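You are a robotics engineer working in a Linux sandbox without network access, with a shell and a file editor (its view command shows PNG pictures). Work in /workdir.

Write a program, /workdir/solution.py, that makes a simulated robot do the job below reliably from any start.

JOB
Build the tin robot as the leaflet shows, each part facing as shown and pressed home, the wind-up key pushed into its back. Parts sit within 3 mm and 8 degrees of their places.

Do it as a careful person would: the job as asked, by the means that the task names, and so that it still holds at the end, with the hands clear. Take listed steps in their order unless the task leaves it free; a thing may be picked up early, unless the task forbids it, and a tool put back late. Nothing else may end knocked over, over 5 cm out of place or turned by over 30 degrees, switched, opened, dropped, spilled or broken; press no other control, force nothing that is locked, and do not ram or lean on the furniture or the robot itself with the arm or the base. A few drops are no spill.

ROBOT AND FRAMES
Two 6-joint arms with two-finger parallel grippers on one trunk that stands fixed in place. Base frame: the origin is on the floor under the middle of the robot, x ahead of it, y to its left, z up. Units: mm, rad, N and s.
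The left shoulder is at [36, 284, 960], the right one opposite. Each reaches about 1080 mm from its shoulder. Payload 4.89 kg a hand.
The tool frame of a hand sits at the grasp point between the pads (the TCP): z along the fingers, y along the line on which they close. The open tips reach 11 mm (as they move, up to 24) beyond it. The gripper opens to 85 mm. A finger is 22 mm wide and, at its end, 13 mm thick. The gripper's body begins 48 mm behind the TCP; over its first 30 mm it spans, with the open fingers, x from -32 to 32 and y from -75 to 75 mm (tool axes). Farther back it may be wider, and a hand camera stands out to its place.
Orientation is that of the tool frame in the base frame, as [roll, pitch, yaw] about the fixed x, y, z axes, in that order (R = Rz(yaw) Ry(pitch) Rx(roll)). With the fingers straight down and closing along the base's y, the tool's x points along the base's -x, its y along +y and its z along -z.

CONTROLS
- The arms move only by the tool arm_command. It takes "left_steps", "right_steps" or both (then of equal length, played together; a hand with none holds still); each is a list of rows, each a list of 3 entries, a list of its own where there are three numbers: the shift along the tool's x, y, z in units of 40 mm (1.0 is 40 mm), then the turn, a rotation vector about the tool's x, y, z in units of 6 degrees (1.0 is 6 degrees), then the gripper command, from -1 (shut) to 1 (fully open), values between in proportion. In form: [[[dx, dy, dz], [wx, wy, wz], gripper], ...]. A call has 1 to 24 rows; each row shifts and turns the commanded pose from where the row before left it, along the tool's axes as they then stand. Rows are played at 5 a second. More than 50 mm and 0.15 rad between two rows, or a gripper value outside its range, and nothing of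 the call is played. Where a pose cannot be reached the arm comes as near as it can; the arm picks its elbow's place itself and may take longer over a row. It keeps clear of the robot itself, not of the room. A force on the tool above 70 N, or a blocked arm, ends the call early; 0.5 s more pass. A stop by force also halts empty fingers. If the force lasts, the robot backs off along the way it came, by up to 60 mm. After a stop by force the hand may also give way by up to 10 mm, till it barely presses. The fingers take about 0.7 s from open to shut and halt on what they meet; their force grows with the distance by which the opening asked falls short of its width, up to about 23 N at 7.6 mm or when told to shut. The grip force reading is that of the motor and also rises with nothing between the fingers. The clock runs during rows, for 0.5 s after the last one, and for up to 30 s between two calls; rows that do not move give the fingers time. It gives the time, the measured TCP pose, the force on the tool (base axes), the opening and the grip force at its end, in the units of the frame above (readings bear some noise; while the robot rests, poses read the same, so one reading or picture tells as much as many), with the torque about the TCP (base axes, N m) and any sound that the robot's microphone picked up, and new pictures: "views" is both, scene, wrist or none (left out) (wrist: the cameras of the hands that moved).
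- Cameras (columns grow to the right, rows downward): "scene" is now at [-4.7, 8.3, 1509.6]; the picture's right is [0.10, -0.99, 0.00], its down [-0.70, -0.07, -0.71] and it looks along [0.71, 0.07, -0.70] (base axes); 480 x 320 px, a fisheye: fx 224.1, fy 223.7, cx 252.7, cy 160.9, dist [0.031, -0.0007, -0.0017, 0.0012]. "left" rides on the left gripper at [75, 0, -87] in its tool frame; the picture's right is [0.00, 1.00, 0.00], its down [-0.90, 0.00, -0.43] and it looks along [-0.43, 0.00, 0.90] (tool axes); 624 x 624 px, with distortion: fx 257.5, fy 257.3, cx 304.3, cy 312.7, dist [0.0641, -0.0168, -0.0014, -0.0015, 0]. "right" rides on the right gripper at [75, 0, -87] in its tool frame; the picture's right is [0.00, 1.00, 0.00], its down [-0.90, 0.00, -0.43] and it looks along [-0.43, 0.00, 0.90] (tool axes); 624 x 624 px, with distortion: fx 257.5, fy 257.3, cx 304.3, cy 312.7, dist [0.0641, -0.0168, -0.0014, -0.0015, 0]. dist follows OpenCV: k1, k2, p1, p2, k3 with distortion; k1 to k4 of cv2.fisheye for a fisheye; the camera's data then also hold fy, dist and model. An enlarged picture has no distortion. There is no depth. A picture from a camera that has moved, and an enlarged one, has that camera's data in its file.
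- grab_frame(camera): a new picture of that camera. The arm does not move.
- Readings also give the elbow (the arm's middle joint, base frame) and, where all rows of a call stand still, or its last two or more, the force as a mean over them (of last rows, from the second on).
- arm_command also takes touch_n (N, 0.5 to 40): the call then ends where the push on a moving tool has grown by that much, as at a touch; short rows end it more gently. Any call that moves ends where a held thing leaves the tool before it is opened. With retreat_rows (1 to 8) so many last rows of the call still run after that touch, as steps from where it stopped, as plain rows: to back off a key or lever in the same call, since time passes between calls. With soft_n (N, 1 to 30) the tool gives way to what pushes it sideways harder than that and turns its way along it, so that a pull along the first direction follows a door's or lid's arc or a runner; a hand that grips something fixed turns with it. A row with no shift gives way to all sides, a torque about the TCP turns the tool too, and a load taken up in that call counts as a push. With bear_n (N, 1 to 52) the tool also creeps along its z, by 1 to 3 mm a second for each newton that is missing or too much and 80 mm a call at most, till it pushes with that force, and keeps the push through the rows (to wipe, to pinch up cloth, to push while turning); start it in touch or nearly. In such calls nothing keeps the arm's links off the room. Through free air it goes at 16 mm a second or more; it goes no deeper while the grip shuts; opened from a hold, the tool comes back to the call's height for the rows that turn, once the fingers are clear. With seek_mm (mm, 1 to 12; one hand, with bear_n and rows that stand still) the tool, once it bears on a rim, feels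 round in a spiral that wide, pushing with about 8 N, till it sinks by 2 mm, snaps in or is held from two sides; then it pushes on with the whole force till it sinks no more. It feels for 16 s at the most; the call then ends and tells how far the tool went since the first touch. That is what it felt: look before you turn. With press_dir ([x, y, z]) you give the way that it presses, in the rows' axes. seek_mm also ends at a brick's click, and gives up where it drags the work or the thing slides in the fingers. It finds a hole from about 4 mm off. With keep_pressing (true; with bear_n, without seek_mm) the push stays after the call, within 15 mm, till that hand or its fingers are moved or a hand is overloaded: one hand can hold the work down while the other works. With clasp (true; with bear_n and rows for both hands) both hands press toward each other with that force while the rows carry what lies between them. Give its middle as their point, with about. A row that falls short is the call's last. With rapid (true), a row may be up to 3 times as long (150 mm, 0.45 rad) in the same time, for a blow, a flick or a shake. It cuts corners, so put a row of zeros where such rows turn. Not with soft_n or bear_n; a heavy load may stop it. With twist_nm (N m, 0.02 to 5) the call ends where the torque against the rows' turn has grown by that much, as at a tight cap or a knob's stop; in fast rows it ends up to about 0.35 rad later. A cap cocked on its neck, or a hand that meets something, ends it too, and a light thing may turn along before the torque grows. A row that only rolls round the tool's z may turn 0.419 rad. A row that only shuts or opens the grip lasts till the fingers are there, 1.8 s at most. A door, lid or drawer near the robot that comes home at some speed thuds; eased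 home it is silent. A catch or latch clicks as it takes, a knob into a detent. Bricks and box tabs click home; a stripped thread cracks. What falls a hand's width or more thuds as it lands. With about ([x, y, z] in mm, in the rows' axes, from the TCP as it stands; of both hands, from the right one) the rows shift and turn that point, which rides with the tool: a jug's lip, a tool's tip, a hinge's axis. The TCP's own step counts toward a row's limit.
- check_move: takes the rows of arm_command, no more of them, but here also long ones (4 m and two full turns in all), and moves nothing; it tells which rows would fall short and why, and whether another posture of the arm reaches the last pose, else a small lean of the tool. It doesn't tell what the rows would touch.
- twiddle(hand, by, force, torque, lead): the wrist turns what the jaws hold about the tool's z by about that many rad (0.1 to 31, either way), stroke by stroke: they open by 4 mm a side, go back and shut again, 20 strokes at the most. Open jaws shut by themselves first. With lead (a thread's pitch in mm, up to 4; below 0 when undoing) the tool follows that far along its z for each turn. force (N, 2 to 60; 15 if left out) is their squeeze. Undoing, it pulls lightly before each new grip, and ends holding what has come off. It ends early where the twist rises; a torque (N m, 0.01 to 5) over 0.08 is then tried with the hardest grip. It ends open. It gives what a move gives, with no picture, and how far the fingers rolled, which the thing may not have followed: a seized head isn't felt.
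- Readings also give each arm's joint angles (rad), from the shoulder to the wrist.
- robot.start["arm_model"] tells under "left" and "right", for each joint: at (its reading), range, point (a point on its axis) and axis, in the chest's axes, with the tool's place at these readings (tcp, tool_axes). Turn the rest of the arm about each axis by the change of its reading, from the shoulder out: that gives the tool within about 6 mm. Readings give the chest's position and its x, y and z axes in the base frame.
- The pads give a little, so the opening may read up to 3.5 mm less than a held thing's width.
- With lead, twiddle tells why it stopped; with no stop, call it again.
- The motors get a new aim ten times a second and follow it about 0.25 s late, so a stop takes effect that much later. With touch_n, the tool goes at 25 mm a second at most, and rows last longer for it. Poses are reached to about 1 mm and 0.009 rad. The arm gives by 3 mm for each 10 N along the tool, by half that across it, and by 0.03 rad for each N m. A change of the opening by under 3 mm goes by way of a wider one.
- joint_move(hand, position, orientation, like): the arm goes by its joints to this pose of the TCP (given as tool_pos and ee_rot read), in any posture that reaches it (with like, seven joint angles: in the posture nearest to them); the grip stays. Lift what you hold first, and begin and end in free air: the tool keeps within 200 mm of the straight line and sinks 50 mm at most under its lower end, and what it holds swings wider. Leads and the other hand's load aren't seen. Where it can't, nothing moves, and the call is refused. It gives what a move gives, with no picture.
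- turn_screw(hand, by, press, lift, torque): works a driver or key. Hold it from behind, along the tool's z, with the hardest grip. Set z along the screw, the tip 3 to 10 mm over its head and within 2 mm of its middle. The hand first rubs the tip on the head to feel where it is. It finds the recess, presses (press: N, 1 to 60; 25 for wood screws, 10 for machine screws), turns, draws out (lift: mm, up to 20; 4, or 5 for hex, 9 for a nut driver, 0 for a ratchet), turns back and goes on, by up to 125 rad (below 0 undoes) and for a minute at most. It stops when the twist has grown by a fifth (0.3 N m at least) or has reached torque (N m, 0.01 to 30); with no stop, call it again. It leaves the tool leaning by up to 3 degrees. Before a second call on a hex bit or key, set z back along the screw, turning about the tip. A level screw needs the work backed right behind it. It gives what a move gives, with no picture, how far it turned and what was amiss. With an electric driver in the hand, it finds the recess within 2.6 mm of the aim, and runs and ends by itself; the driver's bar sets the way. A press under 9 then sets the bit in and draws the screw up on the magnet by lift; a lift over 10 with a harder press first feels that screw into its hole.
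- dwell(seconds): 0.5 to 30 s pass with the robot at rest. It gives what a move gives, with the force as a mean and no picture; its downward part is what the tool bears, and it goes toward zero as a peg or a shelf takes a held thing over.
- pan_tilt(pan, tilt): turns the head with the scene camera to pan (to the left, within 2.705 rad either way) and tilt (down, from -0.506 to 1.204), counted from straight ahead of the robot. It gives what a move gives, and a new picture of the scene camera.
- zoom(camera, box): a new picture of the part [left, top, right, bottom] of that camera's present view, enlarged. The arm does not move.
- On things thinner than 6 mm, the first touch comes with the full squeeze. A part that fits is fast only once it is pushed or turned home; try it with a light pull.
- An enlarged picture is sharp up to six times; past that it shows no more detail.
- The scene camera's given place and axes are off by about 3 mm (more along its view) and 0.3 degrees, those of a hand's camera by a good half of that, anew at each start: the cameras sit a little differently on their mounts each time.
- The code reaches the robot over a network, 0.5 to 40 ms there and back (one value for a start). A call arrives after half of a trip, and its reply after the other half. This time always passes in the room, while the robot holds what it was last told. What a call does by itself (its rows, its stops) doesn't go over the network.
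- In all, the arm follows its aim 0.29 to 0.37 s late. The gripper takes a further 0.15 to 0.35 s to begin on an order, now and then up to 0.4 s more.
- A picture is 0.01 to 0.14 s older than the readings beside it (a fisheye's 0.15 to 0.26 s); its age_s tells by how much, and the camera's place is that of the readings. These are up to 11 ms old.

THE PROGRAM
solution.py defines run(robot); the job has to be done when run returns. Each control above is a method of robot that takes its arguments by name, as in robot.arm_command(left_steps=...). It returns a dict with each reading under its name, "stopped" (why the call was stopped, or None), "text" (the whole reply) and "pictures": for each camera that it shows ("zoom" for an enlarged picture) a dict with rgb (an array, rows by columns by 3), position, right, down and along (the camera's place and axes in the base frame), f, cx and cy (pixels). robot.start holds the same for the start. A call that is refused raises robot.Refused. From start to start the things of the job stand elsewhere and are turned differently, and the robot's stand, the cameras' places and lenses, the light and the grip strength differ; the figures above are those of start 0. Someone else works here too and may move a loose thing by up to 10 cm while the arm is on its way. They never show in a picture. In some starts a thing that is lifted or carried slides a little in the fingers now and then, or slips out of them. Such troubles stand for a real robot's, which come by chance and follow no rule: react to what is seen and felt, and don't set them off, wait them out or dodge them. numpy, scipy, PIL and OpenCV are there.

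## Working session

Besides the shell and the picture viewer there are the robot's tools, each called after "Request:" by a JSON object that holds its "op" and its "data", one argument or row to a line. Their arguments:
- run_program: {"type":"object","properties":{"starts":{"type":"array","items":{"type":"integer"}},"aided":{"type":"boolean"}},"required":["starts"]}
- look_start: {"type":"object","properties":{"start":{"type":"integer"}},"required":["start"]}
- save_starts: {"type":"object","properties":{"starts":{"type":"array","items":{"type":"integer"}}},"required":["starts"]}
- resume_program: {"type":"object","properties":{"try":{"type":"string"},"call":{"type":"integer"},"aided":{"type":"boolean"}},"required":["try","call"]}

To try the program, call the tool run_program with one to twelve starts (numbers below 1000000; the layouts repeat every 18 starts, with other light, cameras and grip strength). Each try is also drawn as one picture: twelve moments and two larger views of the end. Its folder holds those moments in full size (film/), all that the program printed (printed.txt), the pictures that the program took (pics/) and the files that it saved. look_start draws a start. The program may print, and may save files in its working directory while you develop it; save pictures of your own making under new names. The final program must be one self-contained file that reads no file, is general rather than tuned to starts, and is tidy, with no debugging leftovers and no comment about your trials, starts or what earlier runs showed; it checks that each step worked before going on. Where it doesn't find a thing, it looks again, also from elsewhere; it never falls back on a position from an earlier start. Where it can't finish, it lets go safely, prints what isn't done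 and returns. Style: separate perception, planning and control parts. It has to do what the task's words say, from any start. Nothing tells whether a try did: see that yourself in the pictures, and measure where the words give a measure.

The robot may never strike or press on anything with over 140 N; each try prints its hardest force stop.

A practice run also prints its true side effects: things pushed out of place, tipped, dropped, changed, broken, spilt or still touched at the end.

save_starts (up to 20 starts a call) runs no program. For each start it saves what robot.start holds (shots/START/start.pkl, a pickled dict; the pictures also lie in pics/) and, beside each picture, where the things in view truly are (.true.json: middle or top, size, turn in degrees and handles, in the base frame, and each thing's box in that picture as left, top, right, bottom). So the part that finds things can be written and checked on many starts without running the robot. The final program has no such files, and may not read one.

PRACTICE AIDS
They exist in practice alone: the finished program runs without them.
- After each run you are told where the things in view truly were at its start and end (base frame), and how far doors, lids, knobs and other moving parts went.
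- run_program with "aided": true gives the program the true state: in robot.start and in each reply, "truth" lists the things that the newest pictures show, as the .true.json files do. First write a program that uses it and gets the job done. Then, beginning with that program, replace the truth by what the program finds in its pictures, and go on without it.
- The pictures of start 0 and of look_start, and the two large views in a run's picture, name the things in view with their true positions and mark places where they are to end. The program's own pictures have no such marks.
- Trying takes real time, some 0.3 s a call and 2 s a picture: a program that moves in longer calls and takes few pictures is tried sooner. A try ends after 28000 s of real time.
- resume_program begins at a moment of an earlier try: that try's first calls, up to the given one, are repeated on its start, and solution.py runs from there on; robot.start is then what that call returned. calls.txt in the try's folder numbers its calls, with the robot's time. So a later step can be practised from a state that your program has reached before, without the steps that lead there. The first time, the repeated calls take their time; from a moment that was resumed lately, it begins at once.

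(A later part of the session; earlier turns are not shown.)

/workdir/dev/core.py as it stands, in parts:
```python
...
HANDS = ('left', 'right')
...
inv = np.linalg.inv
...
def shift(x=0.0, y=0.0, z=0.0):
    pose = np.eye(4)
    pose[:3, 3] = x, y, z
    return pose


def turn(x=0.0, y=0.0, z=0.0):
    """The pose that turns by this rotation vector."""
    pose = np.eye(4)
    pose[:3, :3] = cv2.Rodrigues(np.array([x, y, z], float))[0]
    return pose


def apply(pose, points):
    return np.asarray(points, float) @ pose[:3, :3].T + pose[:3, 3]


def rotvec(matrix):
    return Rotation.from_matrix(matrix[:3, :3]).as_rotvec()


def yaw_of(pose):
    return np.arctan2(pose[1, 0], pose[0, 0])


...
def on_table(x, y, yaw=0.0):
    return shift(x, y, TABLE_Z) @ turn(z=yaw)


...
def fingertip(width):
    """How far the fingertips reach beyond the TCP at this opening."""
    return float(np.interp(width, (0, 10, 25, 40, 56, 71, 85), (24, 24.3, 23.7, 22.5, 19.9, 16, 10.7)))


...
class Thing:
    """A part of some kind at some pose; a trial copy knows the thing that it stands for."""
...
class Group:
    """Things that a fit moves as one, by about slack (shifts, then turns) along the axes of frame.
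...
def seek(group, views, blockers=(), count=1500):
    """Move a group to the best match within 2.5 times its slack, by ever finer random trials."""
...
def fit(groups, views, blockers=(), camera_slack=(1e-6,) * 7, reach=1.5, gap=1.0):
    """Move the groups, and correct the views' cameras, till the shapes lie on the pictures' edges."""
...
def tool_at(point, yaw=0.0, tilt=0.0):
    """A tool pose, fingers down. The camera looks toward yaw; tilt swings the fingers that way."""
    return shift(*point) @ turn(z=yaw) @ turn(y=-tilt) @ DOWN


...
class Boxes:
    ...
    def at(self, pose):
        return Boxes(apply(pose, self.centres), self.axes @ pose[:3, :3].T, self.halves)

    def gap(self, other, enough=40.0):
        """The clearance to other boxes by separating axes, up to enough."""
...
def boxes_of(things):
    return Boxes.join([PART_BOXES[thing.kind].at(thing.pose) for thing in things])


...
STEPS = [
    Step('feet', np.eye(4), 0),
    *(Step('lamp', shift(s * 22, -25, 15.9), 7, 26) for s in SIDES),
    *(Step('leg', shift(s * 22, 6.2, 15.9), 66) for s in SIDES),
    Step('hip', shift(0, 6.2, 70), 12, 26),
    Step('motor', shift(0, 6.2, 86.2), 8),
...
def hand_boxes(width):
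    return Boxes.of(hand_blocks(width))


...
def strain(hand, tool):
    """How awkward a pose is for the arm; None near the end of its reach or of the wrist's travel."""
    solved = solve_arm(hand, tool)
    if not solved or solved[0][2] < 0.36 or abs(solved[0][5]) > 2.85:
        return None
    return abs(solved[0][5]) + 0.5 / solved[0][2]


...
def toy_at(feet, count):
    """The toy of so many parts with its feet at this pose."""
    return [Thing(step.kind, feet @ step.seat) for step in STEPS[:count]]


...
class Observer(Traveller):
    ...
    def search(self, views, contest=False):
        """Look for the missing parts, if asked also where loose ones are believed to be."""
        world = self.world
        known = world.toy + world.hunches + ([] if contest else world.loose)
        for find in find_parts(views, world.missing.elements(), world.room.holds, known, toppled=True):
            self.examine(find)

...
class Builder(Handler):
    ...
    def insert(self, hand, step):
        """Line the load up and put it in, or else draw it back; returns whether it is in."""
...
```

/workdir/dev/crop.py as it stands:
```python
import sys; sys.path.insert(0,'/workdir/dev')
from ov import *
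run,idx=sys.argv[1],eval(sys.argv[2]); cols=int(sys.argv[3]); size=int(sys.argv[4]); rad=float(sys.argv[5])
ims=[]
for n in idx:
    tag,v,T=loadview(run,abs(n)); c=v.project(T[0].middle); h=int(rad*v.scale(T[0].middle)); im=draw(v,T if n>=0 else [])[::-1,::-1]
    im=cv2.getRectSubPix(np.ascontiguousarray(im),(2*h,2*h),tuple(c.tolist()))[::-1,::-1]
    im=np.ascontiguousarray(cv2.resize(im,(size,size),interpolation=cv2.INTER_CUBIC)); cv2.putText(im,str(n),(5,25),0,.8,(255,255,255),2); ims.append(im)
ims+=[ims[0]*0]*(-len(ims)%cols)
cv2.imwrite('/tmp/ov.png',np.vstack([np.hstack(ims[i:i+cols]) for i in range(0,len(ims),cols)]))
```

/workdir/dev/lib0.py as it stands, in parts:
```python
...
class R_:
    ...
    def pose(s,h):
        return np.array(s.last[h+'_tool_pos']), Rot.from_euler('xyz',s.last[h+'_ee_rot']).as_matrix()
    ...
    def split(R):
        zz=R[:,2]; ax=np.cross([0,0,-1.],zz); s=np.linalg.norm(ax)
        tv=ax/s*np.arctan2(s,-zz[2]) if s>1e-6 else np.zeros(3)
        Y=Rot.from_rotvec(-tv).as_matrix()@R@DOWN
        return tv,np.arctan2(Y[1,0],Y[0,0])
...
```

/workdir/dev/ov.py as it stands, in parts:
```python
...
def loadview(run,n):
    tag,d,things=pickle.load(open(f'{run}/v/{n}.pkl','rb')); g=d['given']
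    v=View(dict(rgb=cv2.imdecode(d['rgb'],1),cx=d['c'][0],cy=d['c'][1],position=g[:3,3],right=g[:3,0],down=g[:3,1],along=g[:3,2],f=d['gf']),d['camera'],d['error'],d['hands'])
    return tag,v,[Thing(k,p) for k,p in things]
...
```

View /tmp/ends.png

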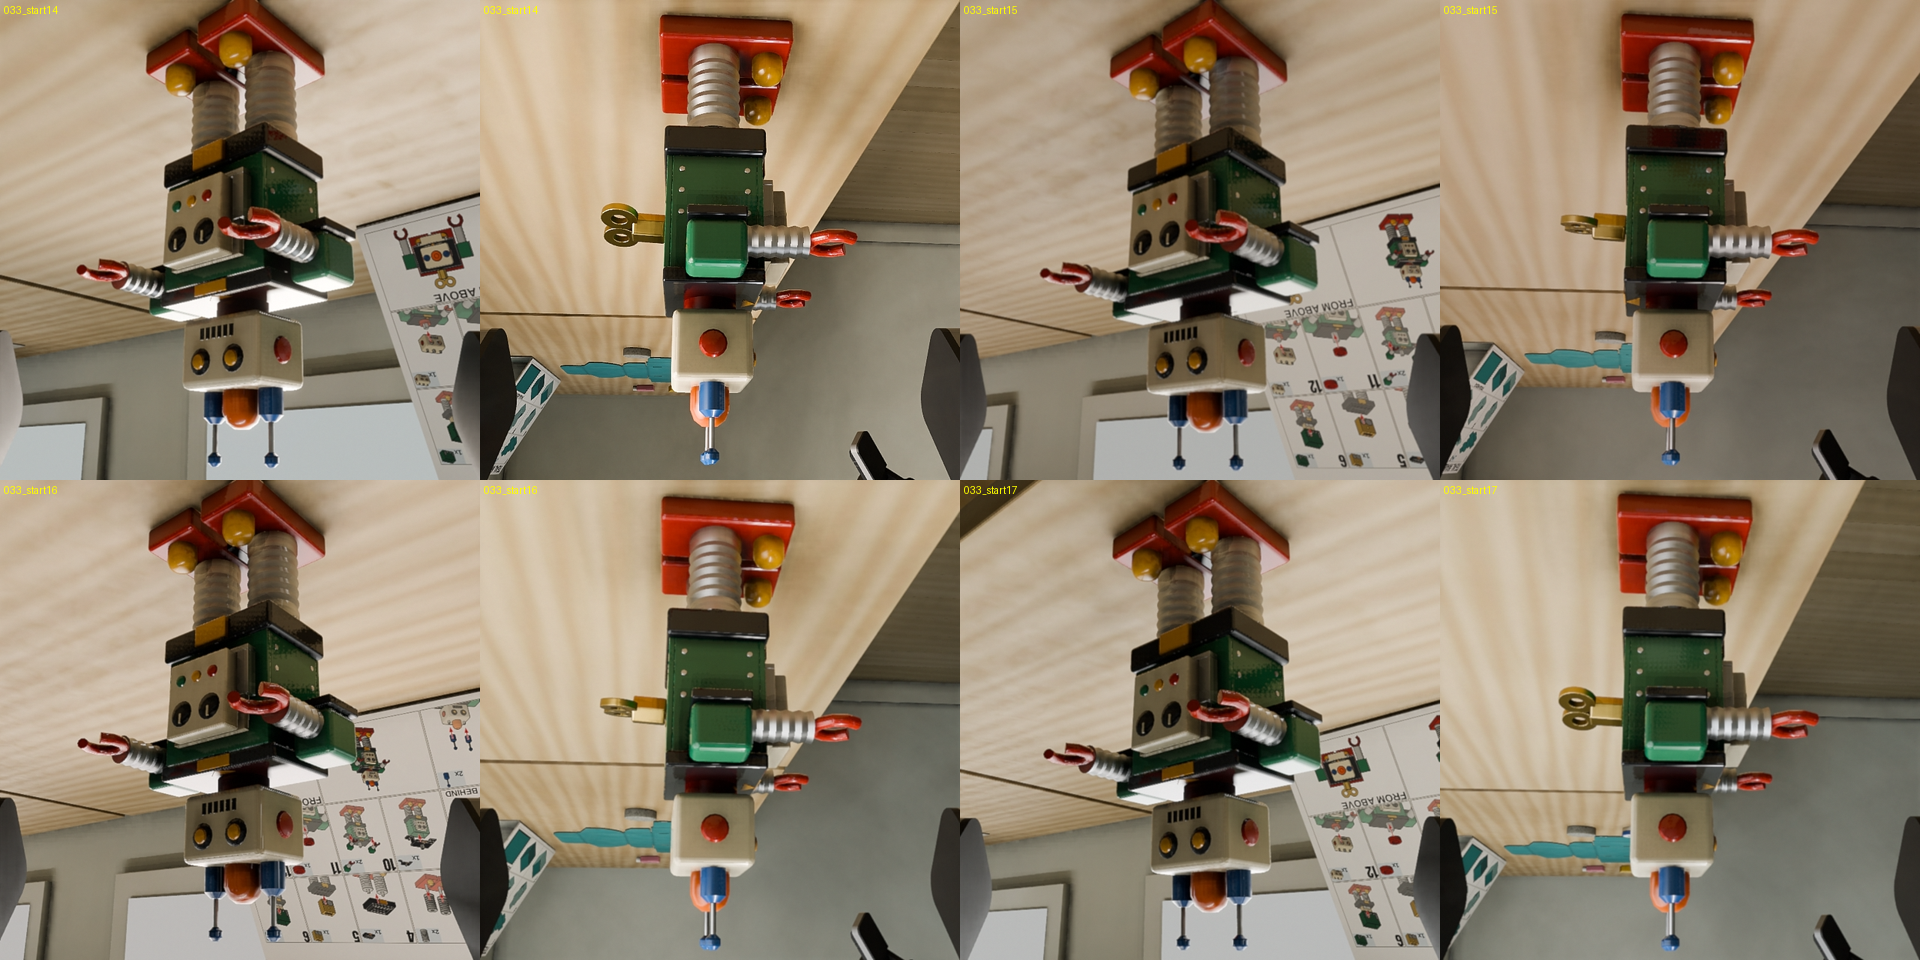

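```bash
cd /workdir; for r in 033_start14 033_start16 032_start10; do echo $r; grep -n "key" runs/$r/trace.txt | grep -v found | cut -c1-210; done
```

```text
033_start14
1:[10 c12]   calib {'left': '[-0.2  0.4 -0.3] [-0.16, 0.14, -0.13] 1.0', 'right': '[-1.1  0.1 -4. ] [0.01, 0.07, -0.04] -1.8'} shares key43 fee64 lam68 arm47 bea69 col69 lam70 arm43 mot63 che37 aer64 hea56 aer7
2:[54 c24]   calib {'left': '[ 0.3  0.5 -0.1] [-0.27, 0.18, -0.1] 2.9', 'right': '[-0.1  0.7 -3.7] [-0.03, 0.07, -0.05] -0.1'} shares key42 fee64 lam68 arm47 bea69 col68 lam68 arm44 mot60 che44 aer64 hea55 aer7
126:[436 c208] == state 9 key call 208 cpu 60
127:[445 c212]   fit take [58] key 0.52/291 [0.6 0.4 0. ] r[-0.   0.   0.5]
129:[453 c215]   took key 647.1,131.0,152 left w 37.6 (38.8) tilt 0 [-0.   0.   1.1] r[0. 0. 0.]
130:[461 c219]   fit line_up [59, 60] toy 0.49/1099 [-1.6 -1.7 -0.3] r[ 0.1 -0.2 -0.1] | key 0.64/388 [ 0.2 -0.   0.1] r[-0.1 -0.7 -0.4]
131:[461 c219]   fit line_up [59, 60] key 0.62/389 [ 0.1  0.  -0.2] r[-0.  -0.6 -0. ]
132:[468 c225]   fit line_up [61, 62] toy 0.49/887 [ 0.5  0.3 -0.2] r[ 0.  -0.2 -0.1] | key 0.63/294 [-0.  -0.1  0.1] r[ 0.  -0.1  0.1]
133:[468 c225]   fit line_up [61, 62] key 0.63/294 [ 0.  0. -0.] r[-0.  -0.1 -0. ]
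134:[472 c228]   fit line_up [63, 64] toy 0.45/1047 [ 0.3 -0.8  0.2] r[ 0.1 -0.1  0.2] | key 0.59/141 [0.  0.1 0. ] r[ 0.   0.1 -0.2]
135:[472 c228]   fit line_up [63, 64] key 0.58/142 [ 0. -0. -0.] r[-0. -0.  0.]
138:[476 c231]   fit shortfalls [65] key 0.37/195 [ 0.8 -1.4 -0.9] r[-2.   0.5 -0.6]
314:[874 c424]   fit shortfalls [117, 118] key 0.41/165 [ 0.9 -2.  -1.7] r[-2.1 -1.  -1.2]
033_start16
1:[11 c12]   calib {'left': '[ 1.   1.  -2.7] [-0.29, -0.03, 0.09] 0.6', 'right': '[-0.9  0.1 -0.4] [0.05, 0.04, 0.16] 0.6'} shares arm47 arm47 hip58 aer73 lam76 che44 bea78 hea48 yok57 lam77 aer71 leg36 col55 
2:[58 c24]   calib {'left': '[ 1.5  1.7 -2.7] [-0.29, -0.01, 0.08] 2.9', 'right': '[0.5 0.5 0.7] [0.0, -0.02, 0.14] -0.1'} shares arm47 arm45 hip55 aer73 lam77 che44 bea74 hea49 yok56 lam71 aer72 leg39 col56 le
194:[618 c264] == state 9 key call 264 cpu 151
195:[628 c267]   fit take [85] key 0.45/292 [ 0.1 -0.  -0. ] r[ 0.  -0.   0.3]
197:[636 c270]   took key 621.0,-234.5,-7 right w 37.0 (38.8) tilt 0 [-0.  0.  0.] r[0. 0. 0.]
198:[643 c274]   fit line_up [86, 87] toy 0.44/971 [-0.7 -0.4  0.2] r[ 0.  -0.  -0.2] | key 0.67/383 [ 0.  -0.2  0. ] r[ 0.1 -0.1  0. ]
199:[643 c274]   fit line_up [86, 87] key 0.67/384 [ 0. -0. -0.] r[ 0.  -0.1  0. ]
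200:[648 c278]   fit line_up [88, 89] toy 0.48/874 [ 0.3 -0.3  0.2] r[ 0.  -0.  -0.1] | key 0.64/284 [ 0.3 -0.4  0.1] r[-0.6  0.2 -0.1]
201:[648 c278]   fit line_up [88, 89] key 0.65/283 [ 0.   0.  -0.1] r[ 0.1 -0.2 -0.1]
202:[652 c281]   fit line_up [90, 91] toy 0.36/1010 [0.  0.1 0. ] r[-0.  -0.1  0.4] | key 0.62/116 [ 0.5  0.2 -0.4] r[ 0.3 -0.3 -0.7]
203:[652 c281]   fit line_up [90, 91] key 0.63/114 [ 0. -0. -0.] r[ 0.1 -0.3  0.2]
206:[657 c284]   fit shortfalls [92] key 0.64/195 [-0.1 -1.2 -0.9] r[-3.2 -1.5 -0. ]
387:[1128 c486]   fit shortfalls [147, 148] key 0.27/194 [ 0.  -1.8 -0.5] r[-1.3 -2.6  3.6]
032_start10
1:[9 c12]   calib {'left': '[ 0.4  3.1 -2.4] [0.04, -0.12, -0.04] -2.5', 'right': '[ 1.1 -1.9  0.4] [-0.17, -0.06, -0.19] -0.8'} shares lam66 fee66 bea74 che46 col36 hip52 arm54 arm44 lam71 hea47 aer70 mot54 pa
2:[69 c32]   calib {'left': '[ 0.   1.8 -3.4] [-0.06, -0.12, -0.0] 0.5', 'right': '[ 1.1 -3.  -0.5] [-0.24, -0.05, -0.18] 0.3'} shares lam54 fee60 bea73 che37 col36 hip51 arm54 arm44 lam67 hea47 aer69 mot53 pan
122:[416 c209] == state 9 key call 209 cpu 53
123:[424 c212]   fit take [58] key 0.60/291 [-1.1 -0.6 -0. ] r[0. 0. 1.]
125:[432 c215]   took key 796.7,-282.1,-84 right w 37.8 (38.8) tilt 0 [0.3 0.  0.4] r[0. 0. 0.]
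126:[437 c218]   fit line_up [59, 60] toy 0.39/1201 [ 0.6  0.6 -0.1] r[ 0.2  0.1 -0.1] | key 0.59/389 [-0.2  0.1 -0. ] r[-0.1 -0.3  0.4]
127:[437 c218]   fit line_up [59, 60] key 0.59/389 [ 0.  0. -0.] r[ 0.  -0.1 -0. ]
128:[444 c224]   fit line_up [61, 62] toy 0.48/909 [-0.4  0.2 -0.2] r[ 0.1  0.1 -0.1] | key 0.58/272 [-0.2  0.2  0.3] r[-0.2  0.1 -0.4]
129:[444 c224]   fit line_up [61, 62] key 0.59/271 [ 0.1  0.  -0.1] r[-0.1 -0.3 -0. ]
130:[448 c227]   fit line_up [63, 64] toy 0.42/1049 [-0.1 -0.  -0. ] r[0.  0.1 0.2] | key 0.58/138 [ 0.4 -0.3 -0.5] r[-0.3 -0.7 -0.4]
131:[448 c227]   fit line_up [63, 64] key 0.58/139 [-0.  0. -0.] r[0.  0.1 0.1]
134:[452 c230]   fit shortfalls [65] key 0.55/193 [-0.6 -1.6 -0.7] r[-3.4  2.9 -0.1]
238:[716 c368]   fit shortfalls [98, 99] key 0.44/194 [ 0.8 -1.5 -1.7] r[-3.  -1.4 -1.7]
```

```bash
cd /workdir; cat > dev/t_key.py <<'EOF'
import sys; sys.path.insert(0,'/workdir/dev')
from ov import *
import re,glob
def keyfit(vs,stand,toy):
    best=None
    for roll in np.radians(np.arange(-60,61,10)):
        c=stand@STEPS[9].seat@shift(z=7)
        k=Thing('key',c@turn(x=-0.03)@turn(y=roll)@shift(z=-7))
        g=Group([k],(.7,.7,.7,.03,.1,.03),c); bl=[t for t in toy if t.kind!='key']
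        seek(g,vs,bl,400); fit([g],vs,bl,reach=.9)
        if g.length>40 and (best is None or g.share>best[0]): best=(g.share,g.length,np.degrees(rotvec(inv(c)@k.pose)))
    return best
for run in sys.argv[1:]:
    print(run); L=open(run+'/trace.txt').read().split('\n'); on=False; cnt=9
    for l in L:
        m=re.search(r'== state (\d+) (\w+)',l)
        if m: cnt=int(m[1]); name=m[2]
        m=re.search(r'fit shortfalls \[([\d, ]+)\] toy',l)
        if m and cnt>=9 and 'name' in globals() and '== state' not in l and (name in('key','yoke','arm','collar','head','beacon','aerial')):
            ns=[int(x) for x in m[1].split(',')]; V=[loadview(run,n) for n in ns]; a=V[0][2][0]
            idx=len(STEPS)-1 if len(ns)>1 and name=='aerial' else cnt
            stand=a.pose@inv(STEPS[idx].seat); stand=on_table(*stand[:2,3],yaw_of(stand)); toy=toy_at(stand,cnt+1); vs=[v[1] for v in V]
            g=Group(toy,(1,1,.2,.002,.002,.04),stand); seek(g,vs,[],400); fit([g],vs,[],reach=.9,gap=1.5)
            b=keyfit(vs,toy[0].pose,toy)
            if b: print('  ',name,ns,f'{b[0]:.2f}/{b[1]:.0f}',b[2].round(1))
EOF
timeout 560 python3 dev/t_key.py runs/033_start1[4-7] runs/032_start1[0-3]
```

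```text
runs/033_start14
   key [65] 0.63/198 [-3.1 11.8 -0.1]
   aerial [117, 118] 0.70/170 [-3.1 10.4 -0.6]
runs/033_start15
   key [89] 0.59/198 [ -3.  -11.8   0.4]
   aerial [122, 123] 0.58/205 [ -3.3 -11.5   0.4]
runs/033_start16
   key [92] 0.63/195 [-2.7 -1.4 -2.4]
   aerial [147, 148] 0.57/195 [ -3.6 -11.6   1.1]
runs/033_start17
   key [86] 0.30/206 [ -0.4 -19.8   0.6]
   aerial [121, 122] 0.67/175 [-3.5 10.3  0.7]
runs/032_start10
   key [65] 0.33/168 [-2.1  3.4 -1.5]
   aerial [98, 99] 0.59/202 [-3.2 11.8 -2.6]
runs/032_start11
   key [96] 0.65/194 [-2.8  0.4 -1.5]
   aerial [144, 145] 0.64/164 [-3.  -2.2 -0.3]
runs/032_start12
   key [82] 0.58/195 [-3.2  3.1  0. ]
   aerial [119, 120] 0.67/175 [-3.2 10.8 -0.8]
runs/032_start13
   key [111] 0.64/199 [-3.  12.3 -1. ]
   aerial [176, 177] 0.61/209 [-3.  11.8 -0.5]
```

```bash
cd /workdir; ls dev runs; ls start0/pics
```

```text
dev:
__pycache__
after_hip.pkl
ba0.py
cases.py
colours.pkl
core.py
crop.py
droptest.py
ed.py
ends.py
fake.py
fing.pkl
fit0.pkl
geom0.py
grip.pkl
inject.py
lib0.py
models0.py
ov.py
show.py
src_026
src_028
src_029
src_030
src_032
src_033
src_ctx3
st.py
standup.py
t1.py
t_badge.py
t_badge2.py
t_badge3.py
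t_ident.py
t_key.py
t_lanes.py
t_lanes2.py
t_nudge.py
t_survey.py
tiles
tr.py
trace.py
xlib.py

runs:
002_start1
003_start0
004_start0
005_start0
006_start0
007_start0
008_start0
009_start0
010_start0
010_start11
010_start7
011_start0
012_start0
013_start0
014_start0
015_start0
016_start0
017_start0
018_start0
019_start1
019_start2
019_start3
019_start4
019_start5
019_start6
019_start8
019_start9
020_start0
020_start10
020_start11
020_start12
020_start13
020_start14
020_start15
020_start16
020_start17
020_start7
021_start0
022_start0
023_start2
024_start2
025_start0
026_start0
027_start1
027_start2
027_start3
027_start4
028_start5
028_start6
029_start7
029_start8
030_start8
031_start9
032_start10
032_start11
032_start12
032_start13
033_start14
033_start15
033_start16
033_start17
000_left.json
000_left.png
000_right.json
000_right.png
000_scene.json
000_scene.png
```

```bash
cd /workdir; for r in 016 017 018 021 022; do echo == $r; tail -25 runs/${r}_start0/printed.txt | cut -c1-200; done; ls runs/003_start0/pics runs/004_start0/pics | head -50
```

```text
== 016
[472.7] shut left [806.1 -44.6 898.9] F[-4.2  0.4 18. ] w50.4 g22.5 heard: pop
[473.6] up left [806.  -44.6 899.1] F[-2.9 -0.6  2. ] w50.4 g23.3 
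[476.6] down left [732.3 -14.5 899.2] F[ 1.5 -0.2  2.6] w50.4 g22.0 stopped in row 3 (left hand): the force on the tool changed 
 fit moved feet 0.40 [1.83 1.61 0.  ] r[-0.01 -0.    0.09]
 both hover toy 0.44 [ 1.04 -1.37  0.27] r[ 0.05  0.16 -0.06] part 0.60 [-0.02  0.51  0.19] [ 0.28 -0.12 -0.  ]
[500.3] aligned right [826.  -18.5 873.6] F[-0.8  0.   0.6] w37.6 g22.6 
  off [-0.29  0.39  0.53] r[-0.04 -0.15  0.27]
saved keyhover 500.3
[501.9] in right [817.  -18.9 873.9] F[-0.2  0.6 -0.6] w37.6 g23.3 stopped in row 6 (right hand): the force on the tool changed
  off [ 0.13 31.39  0.84] r[-0.04 -0.09  0.21]
 both in toy 0.42 [-1.73 -0.1   0.23] r[ 0.2   0.04 -0.94] part 0.66 [0.2  0.01 0.  ] [0.15 1.09 0.02]
saved state 501.9
== 017
 fit moved feet 0.37 [-0.6  -0.22  0.01] r[ 0.  -0.   0.4]
 both hover toy 0.44 [-0.53  0.46  0.56] r[ 0.08  0.1  -0.36] part 0.68 [ 0.91  0.58 -0.2 ] [-0.06  0.18  0.04]
[499.3] aligned right [823.5 -14.9 872.7] F[ 0.3 -1.  -1. ] w37.4 g22.7 
  off [-0.29  0.04 -0.62] r[ 0.31 -0.05 -0.01]
saved keyhover 499.3
[502.6] in right [791.4 -14.4 872.9] F[ 0.5  0.5 -0.5] w37.4 g22.9 
  off [-0.59  7.89 -0.32] r[ 0.2  -0.05 -0.01]
 both in toy 0.50 [-0.29  0.22  0.17] r[0.01 0.15 0.18] part 0.65 [-0.46 -0.17  0.16] [-0.05 -0.25 -0.22]
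saved keyin 502.6
[511.6] near left [650.6 -14.3 881.4] F[-0.1  0.3  0.7] w22.2 g0.0 
[514.8] backed left [668.6 -14.  865.4] F[-0.3  0.4  0.3] w22.2 g0.0 stopped in row 8 (left hand): the force on the tool changed 
[ 0.62 -0.64  0.26] r[-0.13 -0.27  0.07]
[516.7] bear 3 right [787.6 -14.8 872.8] F[-0.2  0.1  0.3] w37.4 g22.6 
  off [ 0.1   4.41 -0.8 ] r[ 0.55 -0.15 -0.02]
[516.7]  left [668.5 -14.  865.4] F[-0.7 -0.3  0.8] w22.2 g0.0 
[518.6] bear 6 right [782.1 -14.6 873.5] F[4.4 0.1 1. ] w37.4 g22.8 
  off [-0.11 -1.02 -0.17] r[ 0.72 -0.15 -0.08]
[518.6]  left [667.6 -14.  865.4] F[-2.4  0.7  0.3] w22.2 g0.2 
[520.5] bear 10 right [780.4 -14.9 872.9] F[ 6.7 -0.1 -0.3] w37.4 g22.6 
  off [ 0.29 -2.67 -0.81] r[ 0.84 -0.27  0.04]
[520.5]  left [666.1 -14.1 865.4] F[-7.4 -0.3  0.3] w22.2 g0.3 
[522.3] bear 14 right [778.9 -15.2 873.5] F[11.2  0.2 -0.5] w37.4 g23.2 
  off [ 0.5  -4.03 -0.36] r[ 1.18 -0.15 -0.07]
[522.3]  left [665.3 -14.4 865.4] F[-10.2   0.9   0.9] w22.2 g0.1 
saved state 522.3
== 018
-3 [1.48, -0.34, -0.48] [-0.35 -5.18 -0.48] False
-1 [0.19, 0.12, -0.71] [ 0.13 -1.38  0.21] False
1 [0.17, -0.2, -0.74] [-0.29  0.42 -0.19] False
3 [0.0, -0.07, -0.76] [0.19 3.53 0.4 ] False
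5 [-0.05, 0.17, -0.01] [ 0.01  5.44 -0.23] False
8 [0.2, -0.47, -0.04] [-0.29  7.43  0.09] False
 both pulled toy 0.53 [-0.35 -2.97  0.08] r[-0.07  0.15  0.19] part 0.67 [-0.98  0.16 -0.05] [ 0.5  -0.52  0.24]
4 [0.23, 0.03, -0.7] [0.61 4.62 0.04] False
3 [0.39, 0.01, -0.42] [-0.39  2.52  0.23] False
2 [0.19, -0.05, -0.99] [-0.7   2.52  0.03] False
1 [0.06, 0.09, -0.7] [ 0.77  0.76 -0.11] False
0 [-0.06, 0.01, -0.29] [-0.28 -0.38 -0.17] False
-1 [0.46, -0.18, -0.44] [-0.28 -0.38 -0.17] False
-2 [0.09, -0.07, -0.39] [ 0.   -1.88 -0.06] False
 both pushed toy 0.53 [ 0.29 -1.98 -0.09] r[-0.07  0.02 -0.09] part 0.62 [ 0.38 -0.31  0.06] [ 0.46 -0.75  0.23]
[560.1] pushed right [777.9 -15.1 873.1] F[ 0.2 -1.1 -0.5] w37.2 g23.0 
  off [-0.06 -0.42  0.01] r[ 0.99 -0.12 -0.48]
[564.4] open right [778.1 -15.4 873.8] F[-0.6 -0.2  0. ] w48.7 g0.1 
 verify toy 0.57 part 0.61 [ 0.04 -0.24 -1.51] r[-2.83  0.78  0.04]
saved key 566.9
saved state 566.9
== 021
st):
  File "solution.py", line 1651, in run
    try: _run(Counting(robot))
         ~~~~^^^^^^^^^^^^^^^^^
  File "solution.py", line 1546, in run
    Builder(robot).build()
    ~~~~~~~~~~~~~~~~~~~~^^
  File "solution.py", line 1540, in build
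    self.fit_part(STEPS[len(self.world.toy) - 1])
    ~~~~~~~~~~~~~^^^^^^^^^^^^^^^^^^^^^^^^^^^^^^^^
  File "solution.py", line 1602, in g
    try: r = f(self, *a, **k)
             ~^^^^^^^^^^^^^^^
  File "solution.py", line 1532, in fit_part
    raise Trouble(f'the {step.kind} is not seen at its seat')
<run_path>.Trouble: the hip is not seen at its seat

parts 6 time 291.4 calls 139 cpu 61
== 022
):
  File "solution.py", line 1653, in run
    try: _run(Counting(robot))
         ~~~~^^^^^^^^^^^^^^^^^
  File "solution.py", line 1548, in run
    Builder(robot).build()
    ~~~~~~~~~~~~~~~~~~~~^^
  File "solution.py", line 1542, in build
    self.fit_part(STEPS[len(self.world.toy) - 1])
    ~~~~~~~~~~~~~^^^^^^^^^^^^^^^^^^^^^^^^^^^^^^^^
  File "solution.py", line 1604, in g
    try: r = f(self, *a, **k)
             ~^^^^^^^^^^^^^^^
  File "solution.py", line 1534, in fit_part
    raise Trouble(f'the {step.kind} is not seen at its seat')
<run_path>.Trouble: the panel is not seen at its seat

parts 9 time 386.9 calls 189 cpu 23
runs/004_start0/pics:
004_right.pngls: cannot access 'runs/003_start0/pics': No such file or directory
```

```bash
cd /workdir; cat > /tmp/r.py <<'EOF'
import sys; sys.path.insert(0,'/workdir/dev')
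from core import *
np.set_printoptions(precision=2,suppress=True)
for X,Y in ((660,0),(700,0),(730,0),(730,60),(725,-30)):
    stand=on_table(X,Y,-np.pi/2); toy=toy_at(stand,18); obs=boxes_of([t for t in toy if t.kind!='key'])
    for tilt in (0.0,0.1,0.2,0.3,0.4,0.5):
        out=[]
        for h in HANDS:
            w=16
            tip=apply(stand@STEPS[9].seat,(0,27,9))
            tool=tool_at(tip,np.pi,tilt)@shift(-11 if tilt else 0,0,-fingertip(w))
            lo=apply(tool,[(11,0,fingertip(w)),(-11,0,fingertip(w))])[:,[0,2]]-tip[[0,2]]
            st=[strain(h,shift(z=z)@tool) for z in (0,30,60)]
            out.append((h,[None if s is None else round(s,1) for s in st],round(hand_boxes(w).at(tool).gap(obs),1)))
        print(X,Y,tilt,out,lo.tolist() if X==660 else '')
EOF
python3 /tmp/r.py; python3 dev/crop.py runs/033_start17 "[-86]" 1 500 45; cp /tmp/ov.png /tmp/a.png;  python3 dev/crop.py runs/032_start10 "[-65]" 1 500 45; cp /tmp/ov.png /tmp/b.png; python3 dev/crop.py runs/032_start11 "[-96]" 1 500 45;  cp /tmp/ov.png /tmp/c.png; python3 dev/crop.py runs/033_start14 "[-65]" 1 500 45; python3 -c "
import cv2,numpy as np
I=[cv2.imread(f'/tmp/{n}.png') for n in ('a','b','c','ov')]
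cv2.imwrite('/tmp/ov.png',np.vstack([np.hstack(I[:2]),np.hstack(I[2:])]))"
```

```text
660 0 0.0 [('left', [np.float64(3.2), np.float64(3.2), np.float64(3.2)], np.float64(-2.9)), ('right', [np.float64(3.2), np.float64(3.2), np.float64(3.2)], np.float64(-2.9))] [[11.0, 0.0], [-11.0, 0.0]]
660 0 0.1 [('left', [np.float64(3.2), np.float64(3.2), np.float64(3.3)], np.float64(-2.9)), ('right', [np.float64(3.2), np.float64(3.2), np.float64(3.3)], np.float64(-2.9))] [[0.0, 0.0], [-21.89009163611661, 2.1963351662302557]]
660 0 0.2 [('left', [np.float64(3.3), np.float64(3.3), np.float64(3.4)], np.float64(2.4)), ('right', [np.float64(3.3), np.float64(3.3), np.float64(3.4)], np.float64(2.4))] [[0.0, 0.0], [-21.56146471250736, 4.370725277491374]]
660 0 0.3 [('left', [np.float64(3.4), np.float64(3.5), np.float64(3.5)], np.float64(6.5)), ('right', [np.float64(3.4), np.float64(3.5), np.float64(3.5)], np.float64(6.5))] [[0.0, 0.0], [-21.017402760763275, 6.501444546549465]]
660 0 0.4 [('left', [np.float64(3.6), np.float64(3.7), np.float64(3.9)], np.float64(7.2)), ('right', [np.float64(3.6), np.float64(3.7), np.float64(3.9)], np.float64(7.2))] [[0.0, 0.0], [-20.263341868063435, 8.56720353079038]]
660 0 0.5 [('left', [None, None, None], np.float64(8.2)), ('right', [None, None, None], np.float64(8.2))] [[0.0, 0.0], [-19.30681636158829, 10.547361849292429]]
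700 0 0.0 [('left', [np.float64(3.3), np.float64(3.3), np.float64(3.3)], np.float64(-2.9)), ('right', [np.float64(3.3), np.float64(3.3), np.float64(3.3)], np.float64(-2.9))] 
700 0 0.1 [('left', [np.float64(3.3), np.float64(3.4), np.float64(3.4)], np.float64(-2.9)), ('right', [np.float64(3.3), np.float64(3.4), np.float64(3.4)], np.float64(-2.9))] 
700 0 0.2 [('left', [np.float64(3.5), np.float64(3.5), np.float64(3.6)], np.float64(2.4)), ('right', [np.float64(3.5), np.float64(3.5), np.float64(3.6)], np.float64(2.4))] 
700 0 0.3 [('left', [np.float64(3.8), np.float64(3.9), None], np.float64(6.5)), ('right', [np.float64(3.8), np.float64(3.9), None], np.float64(6.5))] 
700 0 0.4 [('left', [None, None, None], np.float64(7.2)), ('right', [None, None, None], np.float64(7.2))] 
700 0 0.5 [('left', [None, None, None], np.float64(8.2)), ('right', [None, None, None], np.float64(8.2))] 
730 0 0.0 [('left', [np.float64(3.4), np.float64(3.4), np.float64(3.5)], np.float64(-2.9)), ('right', [np.float64(3.4), np.float64(3.4), np.float64(3.5)], np.float64(-2.9))] 
730 0 0.1 [('left', [np.float64(3.5), np.float64(3.5), np.float64(3.6)], np.float64(-2.9)), ('right', [np.float64(3.5), np.float64(3.5), np.float64(3.6)], np.float64(-2.9))] 
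730 0 0.2 [('left', [np.float64(3.8), np.float64(3.9), None], np.float64(2.4)), ('right', [np.float64(3.8), np.float64(3.9), None], np.float64(2.4))] 
730 0 0.3 [('left', [None, None, None], np.float64(6.5)), ('right', [None, None, None], np.float64(6.5))] 
730 0 0.4 [('left', [None, None, None], np.float64(7.2)), ('right', [None, None, None], np.float64(7.2))] 
730 0 0.5 [('left', [None, None, None], np.float64(8.2)), ('right', [None, None, None], np.float64(8.2))] 
730 60 0.0 [('left', [np.float64(3.4), np.float64(3.4), np.float64(3.4)], np.float64(-2.9)), ('right', [np.float64(3.5), np.float64(3.6), np.float64(3.8)], np.float64(-2.9))] 
730 60 0.1 [('left', [None, None, None], np.float64(-2.9)), ('right', [np.float64(3.8), np.float64(4.0), None], np.float64(-2.9))] 
730 60 0.2 [('left', [None, None, None], np.float64(2.4)), ('right', [None, None, None], np.float64(2.4))] 
730 60 0.3 [('left', [None, None, None], np.float64(6.5)), ('right', [None, None, None], np.float64(6.5))] 
730 60 0.4 [('left', [None, None, None], np.float64(7.2)), ('right', [None, None, None], np.float64(7.2))] 
730 60 0.5 [('left', [None, None, None], np.float64(8.2)), ('right', [None, None, None], np.float64(8.2))] 
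725 -30 0.0 [('left', [np.float64(3.4), np.float64(3.5), np.float64(3.5)], np.float64(-2.9)), ('right', [np.float64(3.3), np.float64(3.4), np.float64(3.4)], np.float64(-2.9))] 
725 -30 0.1 [('left', [np.float64(3.5), np.float64(3.6), np.float64(3.7)], np.float64(-2.9)), ('right', [np.float64(3.4), np.float64(3.4), np.float64(3.5)], np.float64(-2.9))] 
725 -30 0.2 [('left', [np.float64(4.0), None, None], np.float64(2.4)), ('right', [np.float64(3.6), np.float64(3.7), np.float64(3.8)], np.float64(2.4))] 
725 -30 0.3 [('left', [None, None, None], np.float64(6.5)), ('right', [np.float64(4.0), None, None], np.float64(6.5))] 
725 -30 0.4 [('left', [None, None, None], np.float64(7.2)), ('right', [None, None, None], np.float64(7.2))] 
725 -30 0.5 [('left', [None, None, None], np.float64(8.2)), ('right', [None, None, None], np.float64(8.2))] 
```

View /tmp/ov.png

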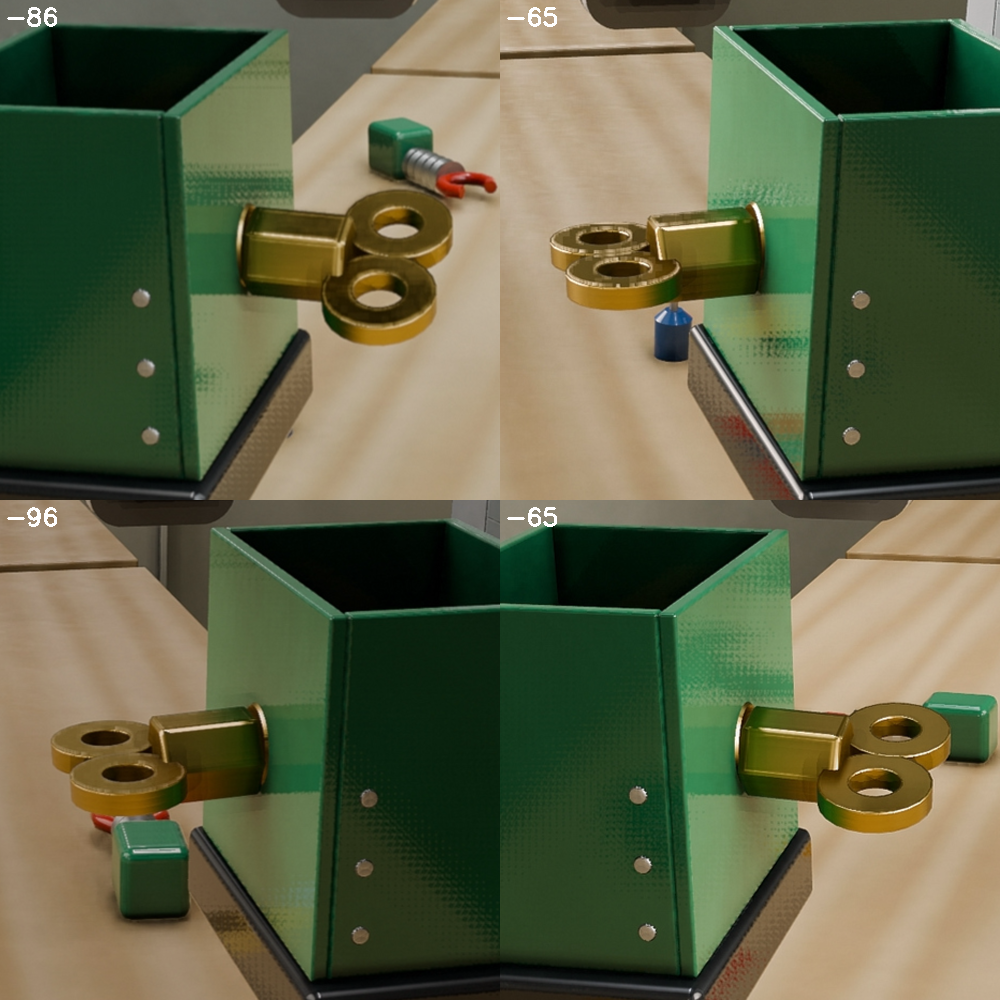

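```bash
cd /workdir; grep -n "def shortfalls" -A32 src/g_job.py; tail -3 runs/032_start10/calls.txt; grep -n "PUSH" -B6 -A8 runs/033_start16/trace.txt | cut -c1-200; grep -n "insert False" -B6 -A8 runs/033_start15/trace.txt | cut -c1-200
```

```text
275:    def shortfalls(self, views, indices):
276-        """How far these parts of the toy are short of their seats; None for one that is not seen."""
277-        world, toy, results = self.world, self.toy_group(STEPS[indices[0]]), []
278-        seek(toy, views, world.things, 600)
279-        fit([toy], views, world.things, reach=0.9, gap=1.5)
280-        for step, thing in ((STEPS[k], world.toy[k]) for k in indices):
281-            copy = Thing(thing.kind, world.stand @ withdrawn(step, 1.5))
282-            slack = np.add(SEATED_SLACK, (*np.multiply(step.side, 3), 0, 0, 0))
283-            part = Group([copy], slack, shift(*copy.middle) @ turn(z=yaw_of(world.stand)))
284-            seek(part, views, world.others(thing), 900)
285-            fit([part], views, world.others(thing), reach=0.9)
286-            way = (copy.middle - thing.middle) @ world.stand[:3, :3]
287-            results.append(way @ step.side if part.share >= PART_SEEN else None)
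288-        return results
289-
290-    def inspect(self, watcher):
291-        """How far the toy's newest part is short of its seat, or None; in doubt the other hand looks as well."""
292-        index, views = len(self.world.toy) - 1, []
293-        for hand in (watcher, watcher.other):
294-            self.watch(hand, STEPS[index])
295-            thing = self.world.toy[index]
296-            views.append(hand.look(thing.middle, max(60, thing.shape.radius + 20)))
297-            short, = self.shortfalls(views, [index])
298-            if short is not None and short < 1.5:
299-                break
300-        return short
301-
302-
303-class Handler(Observer):
304-    """Takes parts from the table and sets them down."""
305-
306-    def take(self, thing, grasp):
307-        """Measure a part from above and shut the fingers on it; returns the hand."""
368 716.1 s zoom
369 723.0 s arm_command
370 726.9 s arm_command
304-[922 c379]   fit line_up [122, 123] arm 0.50/611 [-0.1  0.1  0.1] r[0.1 0.2 0.1]
305-[925 c381]    > r {'soft_n': 30, 'touch_n': 3} [0.1 0.2 0.7] w 27.8 z 913.2 heard: snap, pop | stopped in row 10 (right hand): the force on the t 
306-[928 c381]   insert True [-0.3  0.4  0.7] r[-0.2  0.   0.2]
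307-[931 c384]   fit shortfalls [124] toy 0.38/917 [1.  0.8 0.6] r[ 0.1 -0.1  0.5]
308-[931 c384]   fit shortfalls [124] arm 0.49/312 [ 0.   0.1 -1.3] r[ 0.4 -0.3  0.4]
309-[931 c384]   short [0.2]
310:[931 c384]   PUSH yoke 20
311-[938 c387]    > r {'soft_n': 30, 'touch_n': 3} [-0.5 -1.5  1.4] w 0.0 z 941.2 stopped in row 13 (right hand): the force on the t 
312-[941 c388]    > r {'bear_n': 20} [-2.  -2.  18.8] w 0.0 z 940.7  
313-[944 c389] == state 13 collar call 389 cpu 239
314-[950 c392]   fit take [125] collar 0.78/110 [ 0.4 -0.4  0. ] r[0. 0. 0.]
315-[957 c395]    shut 27.5
316-[957 c395]   took collar 858.5,-219.0,-177 right w 27.5 (28.1) tilt 0 [ 0.3  0.  -0.3] r[0. 0. 0.]
317-[965 c399]   fit line_up [126, 127] toy 0.44/1673 [-0.3 -0.2  0.6] r[-0.1 -0.1 -0.1] | collar 0.73/152 [-0.4 -0.  -0.4] r[-0.1  0.5  0.4]
318-[965 c399]   fit line_up [126, 127] collar 0.73/152 [-0. -0.  0.] r[ 0.  -0.2  0. ]
126-[448 c203]    shut 57.0
127-[448 c203]   took hip 679.8,210.6,-135 right w 57.0 (57.0) tilt 0 [-0.1  0.   0.9] r[0. 0. 0.]
128-[456 c207]   fit line_up [63, 64] toy 0.51/1504 [ 0.7  1.1 -0.1] r[-0.1 -0.  -0.1] | hip 0.51/446 [ 0.2  0.3 -0.1] r[ 0.2 -0.4  0.2]
129-[456 c207]   fit line_up [63, 64] hip 0.50/447 [-0.   0.1  0. ] r[ 0.  -0.1 -0.1]
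130-[458 c209]    > r {'soft_n': 30, 'touch_n': 3} [-0.5  0.4 -0.4] w 57.0 z 844.3 stopped in row 5 (right hand): the force on the to 
131-[459 c210]    > r {'bear_n': 6} [-1.8 -2.2  4.9] w 57.0 z 843.9  
132:[462 c211]   insert False [-1.   0.5 23.2] r[ 0.3 -0.1 -0.2]
133-[462 c213]   fit line_up [65, 66] toy 0.51/1475 [ 0.1 -0.1 -0.2] r[ 0.  -0.1 -0. ] | hip 0.51/446 [ 0.   0.2 -0.1] r[-0.2 -0.1 -0.1]
134-[462 c213]   fit line_up [65, 66] hip 0.51/446 [-0.  0.  0.] r[ 0.  -0.1 -0. ]
135-[464 c215]    > r {'soft_n': 30, 'touch_n': 3} [-0.5  0.  -0.8] w 57.0 z 833.3 heard: snap | stopped in row 10 (right hand): the force on the t 
136-[467 c215]   insert True [-0.7  0.3  0.7] r[-0.2  0.1 -0. ]
137-[470 c218]   fit shortfalls [67] toy 0.45/1254 [-0.9  0.2  0.1] r[-0.2  0.   0.1]
138-[470 c218]   fit shortfalls [67] hip 0.48/371 [ 0.9  0.4 -1.4] r[-0.3  0.7  0.8]
139-[470 c218]   short [0.1]
140-[470 c218] == state 6 motor call 218 cpu 82
--
165-[547 c256]    shut 39.7
166-[547 c256]   took panel 801.1,-470.2,162 right w 39.7 (40.2) tilt 0 [-0.1  0.   0.9] r[0. 0. 0.]
167-[557 c261]   fit line_up [77, 78] toy 0.45/2072 [ 0.9 -0.8  0.4] r[ 0.1 -0.  -0.2] | panel 0.52/426 [-0.3  0.2 -0.2] r[-0.   1.2  0.4]
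168-[557 c261]   fit line_up [77, 78] panel 0.52/426 [-0. -0.  0.] r[-0.1  0.2 -0. ]
169-[560 c264]    > r {'soft_n': 30, 'touch_n': 3} [ 1.1 -0.3  0.7] w 39.7 z 910.9 stopped in row 5 (right hand): the force on the to 
170-[562 c265]    > r {'bear_n': 6} [-1.4 -1.6  5. ] w 39.7 z 910.7  
171:[564 c266]   insert False [-0.9  0.3 34.5] r[ 0.1  0.1 -0.2]
172-[564 c268]   fit line_up [79, 80] toy 0.45/2080 [-0.   0.2  0.3] r[0.1 0.  0. ] | panel 0.54/425 [-0.1 -0.2 -0.1] r[-0.   0.  -0.1]
173-[564 c268]   fit line_up [79, 80] panel 0.54/425 [-0.1 -0.   0. ] r[-0.1  0.3  0. ]
174-[572 c272]   insert True [0.2 0.2 0.1] r[ 0.  -0.1 -0.1]
175-[574 c275]   fit shortfalls [81] toy 0.42/1329 [ 0.1 -0.1  0.1] r[-0.   0.1 -0. ]
176-[574 c275]   fit shortfalls [81] panel 0.58/284 [ 0.1 -0.  -1.6] r[ 0.6 -0.2 -0.5]
177-[574 c275]   short [-0.1]
178-[574 c275] == state 9 key call 275 cpu 94
179-[585 c278]   fit take [82] key 0.48/292 [ 0.2 -1.  -0. ] r[-0.  0. -2.]
```

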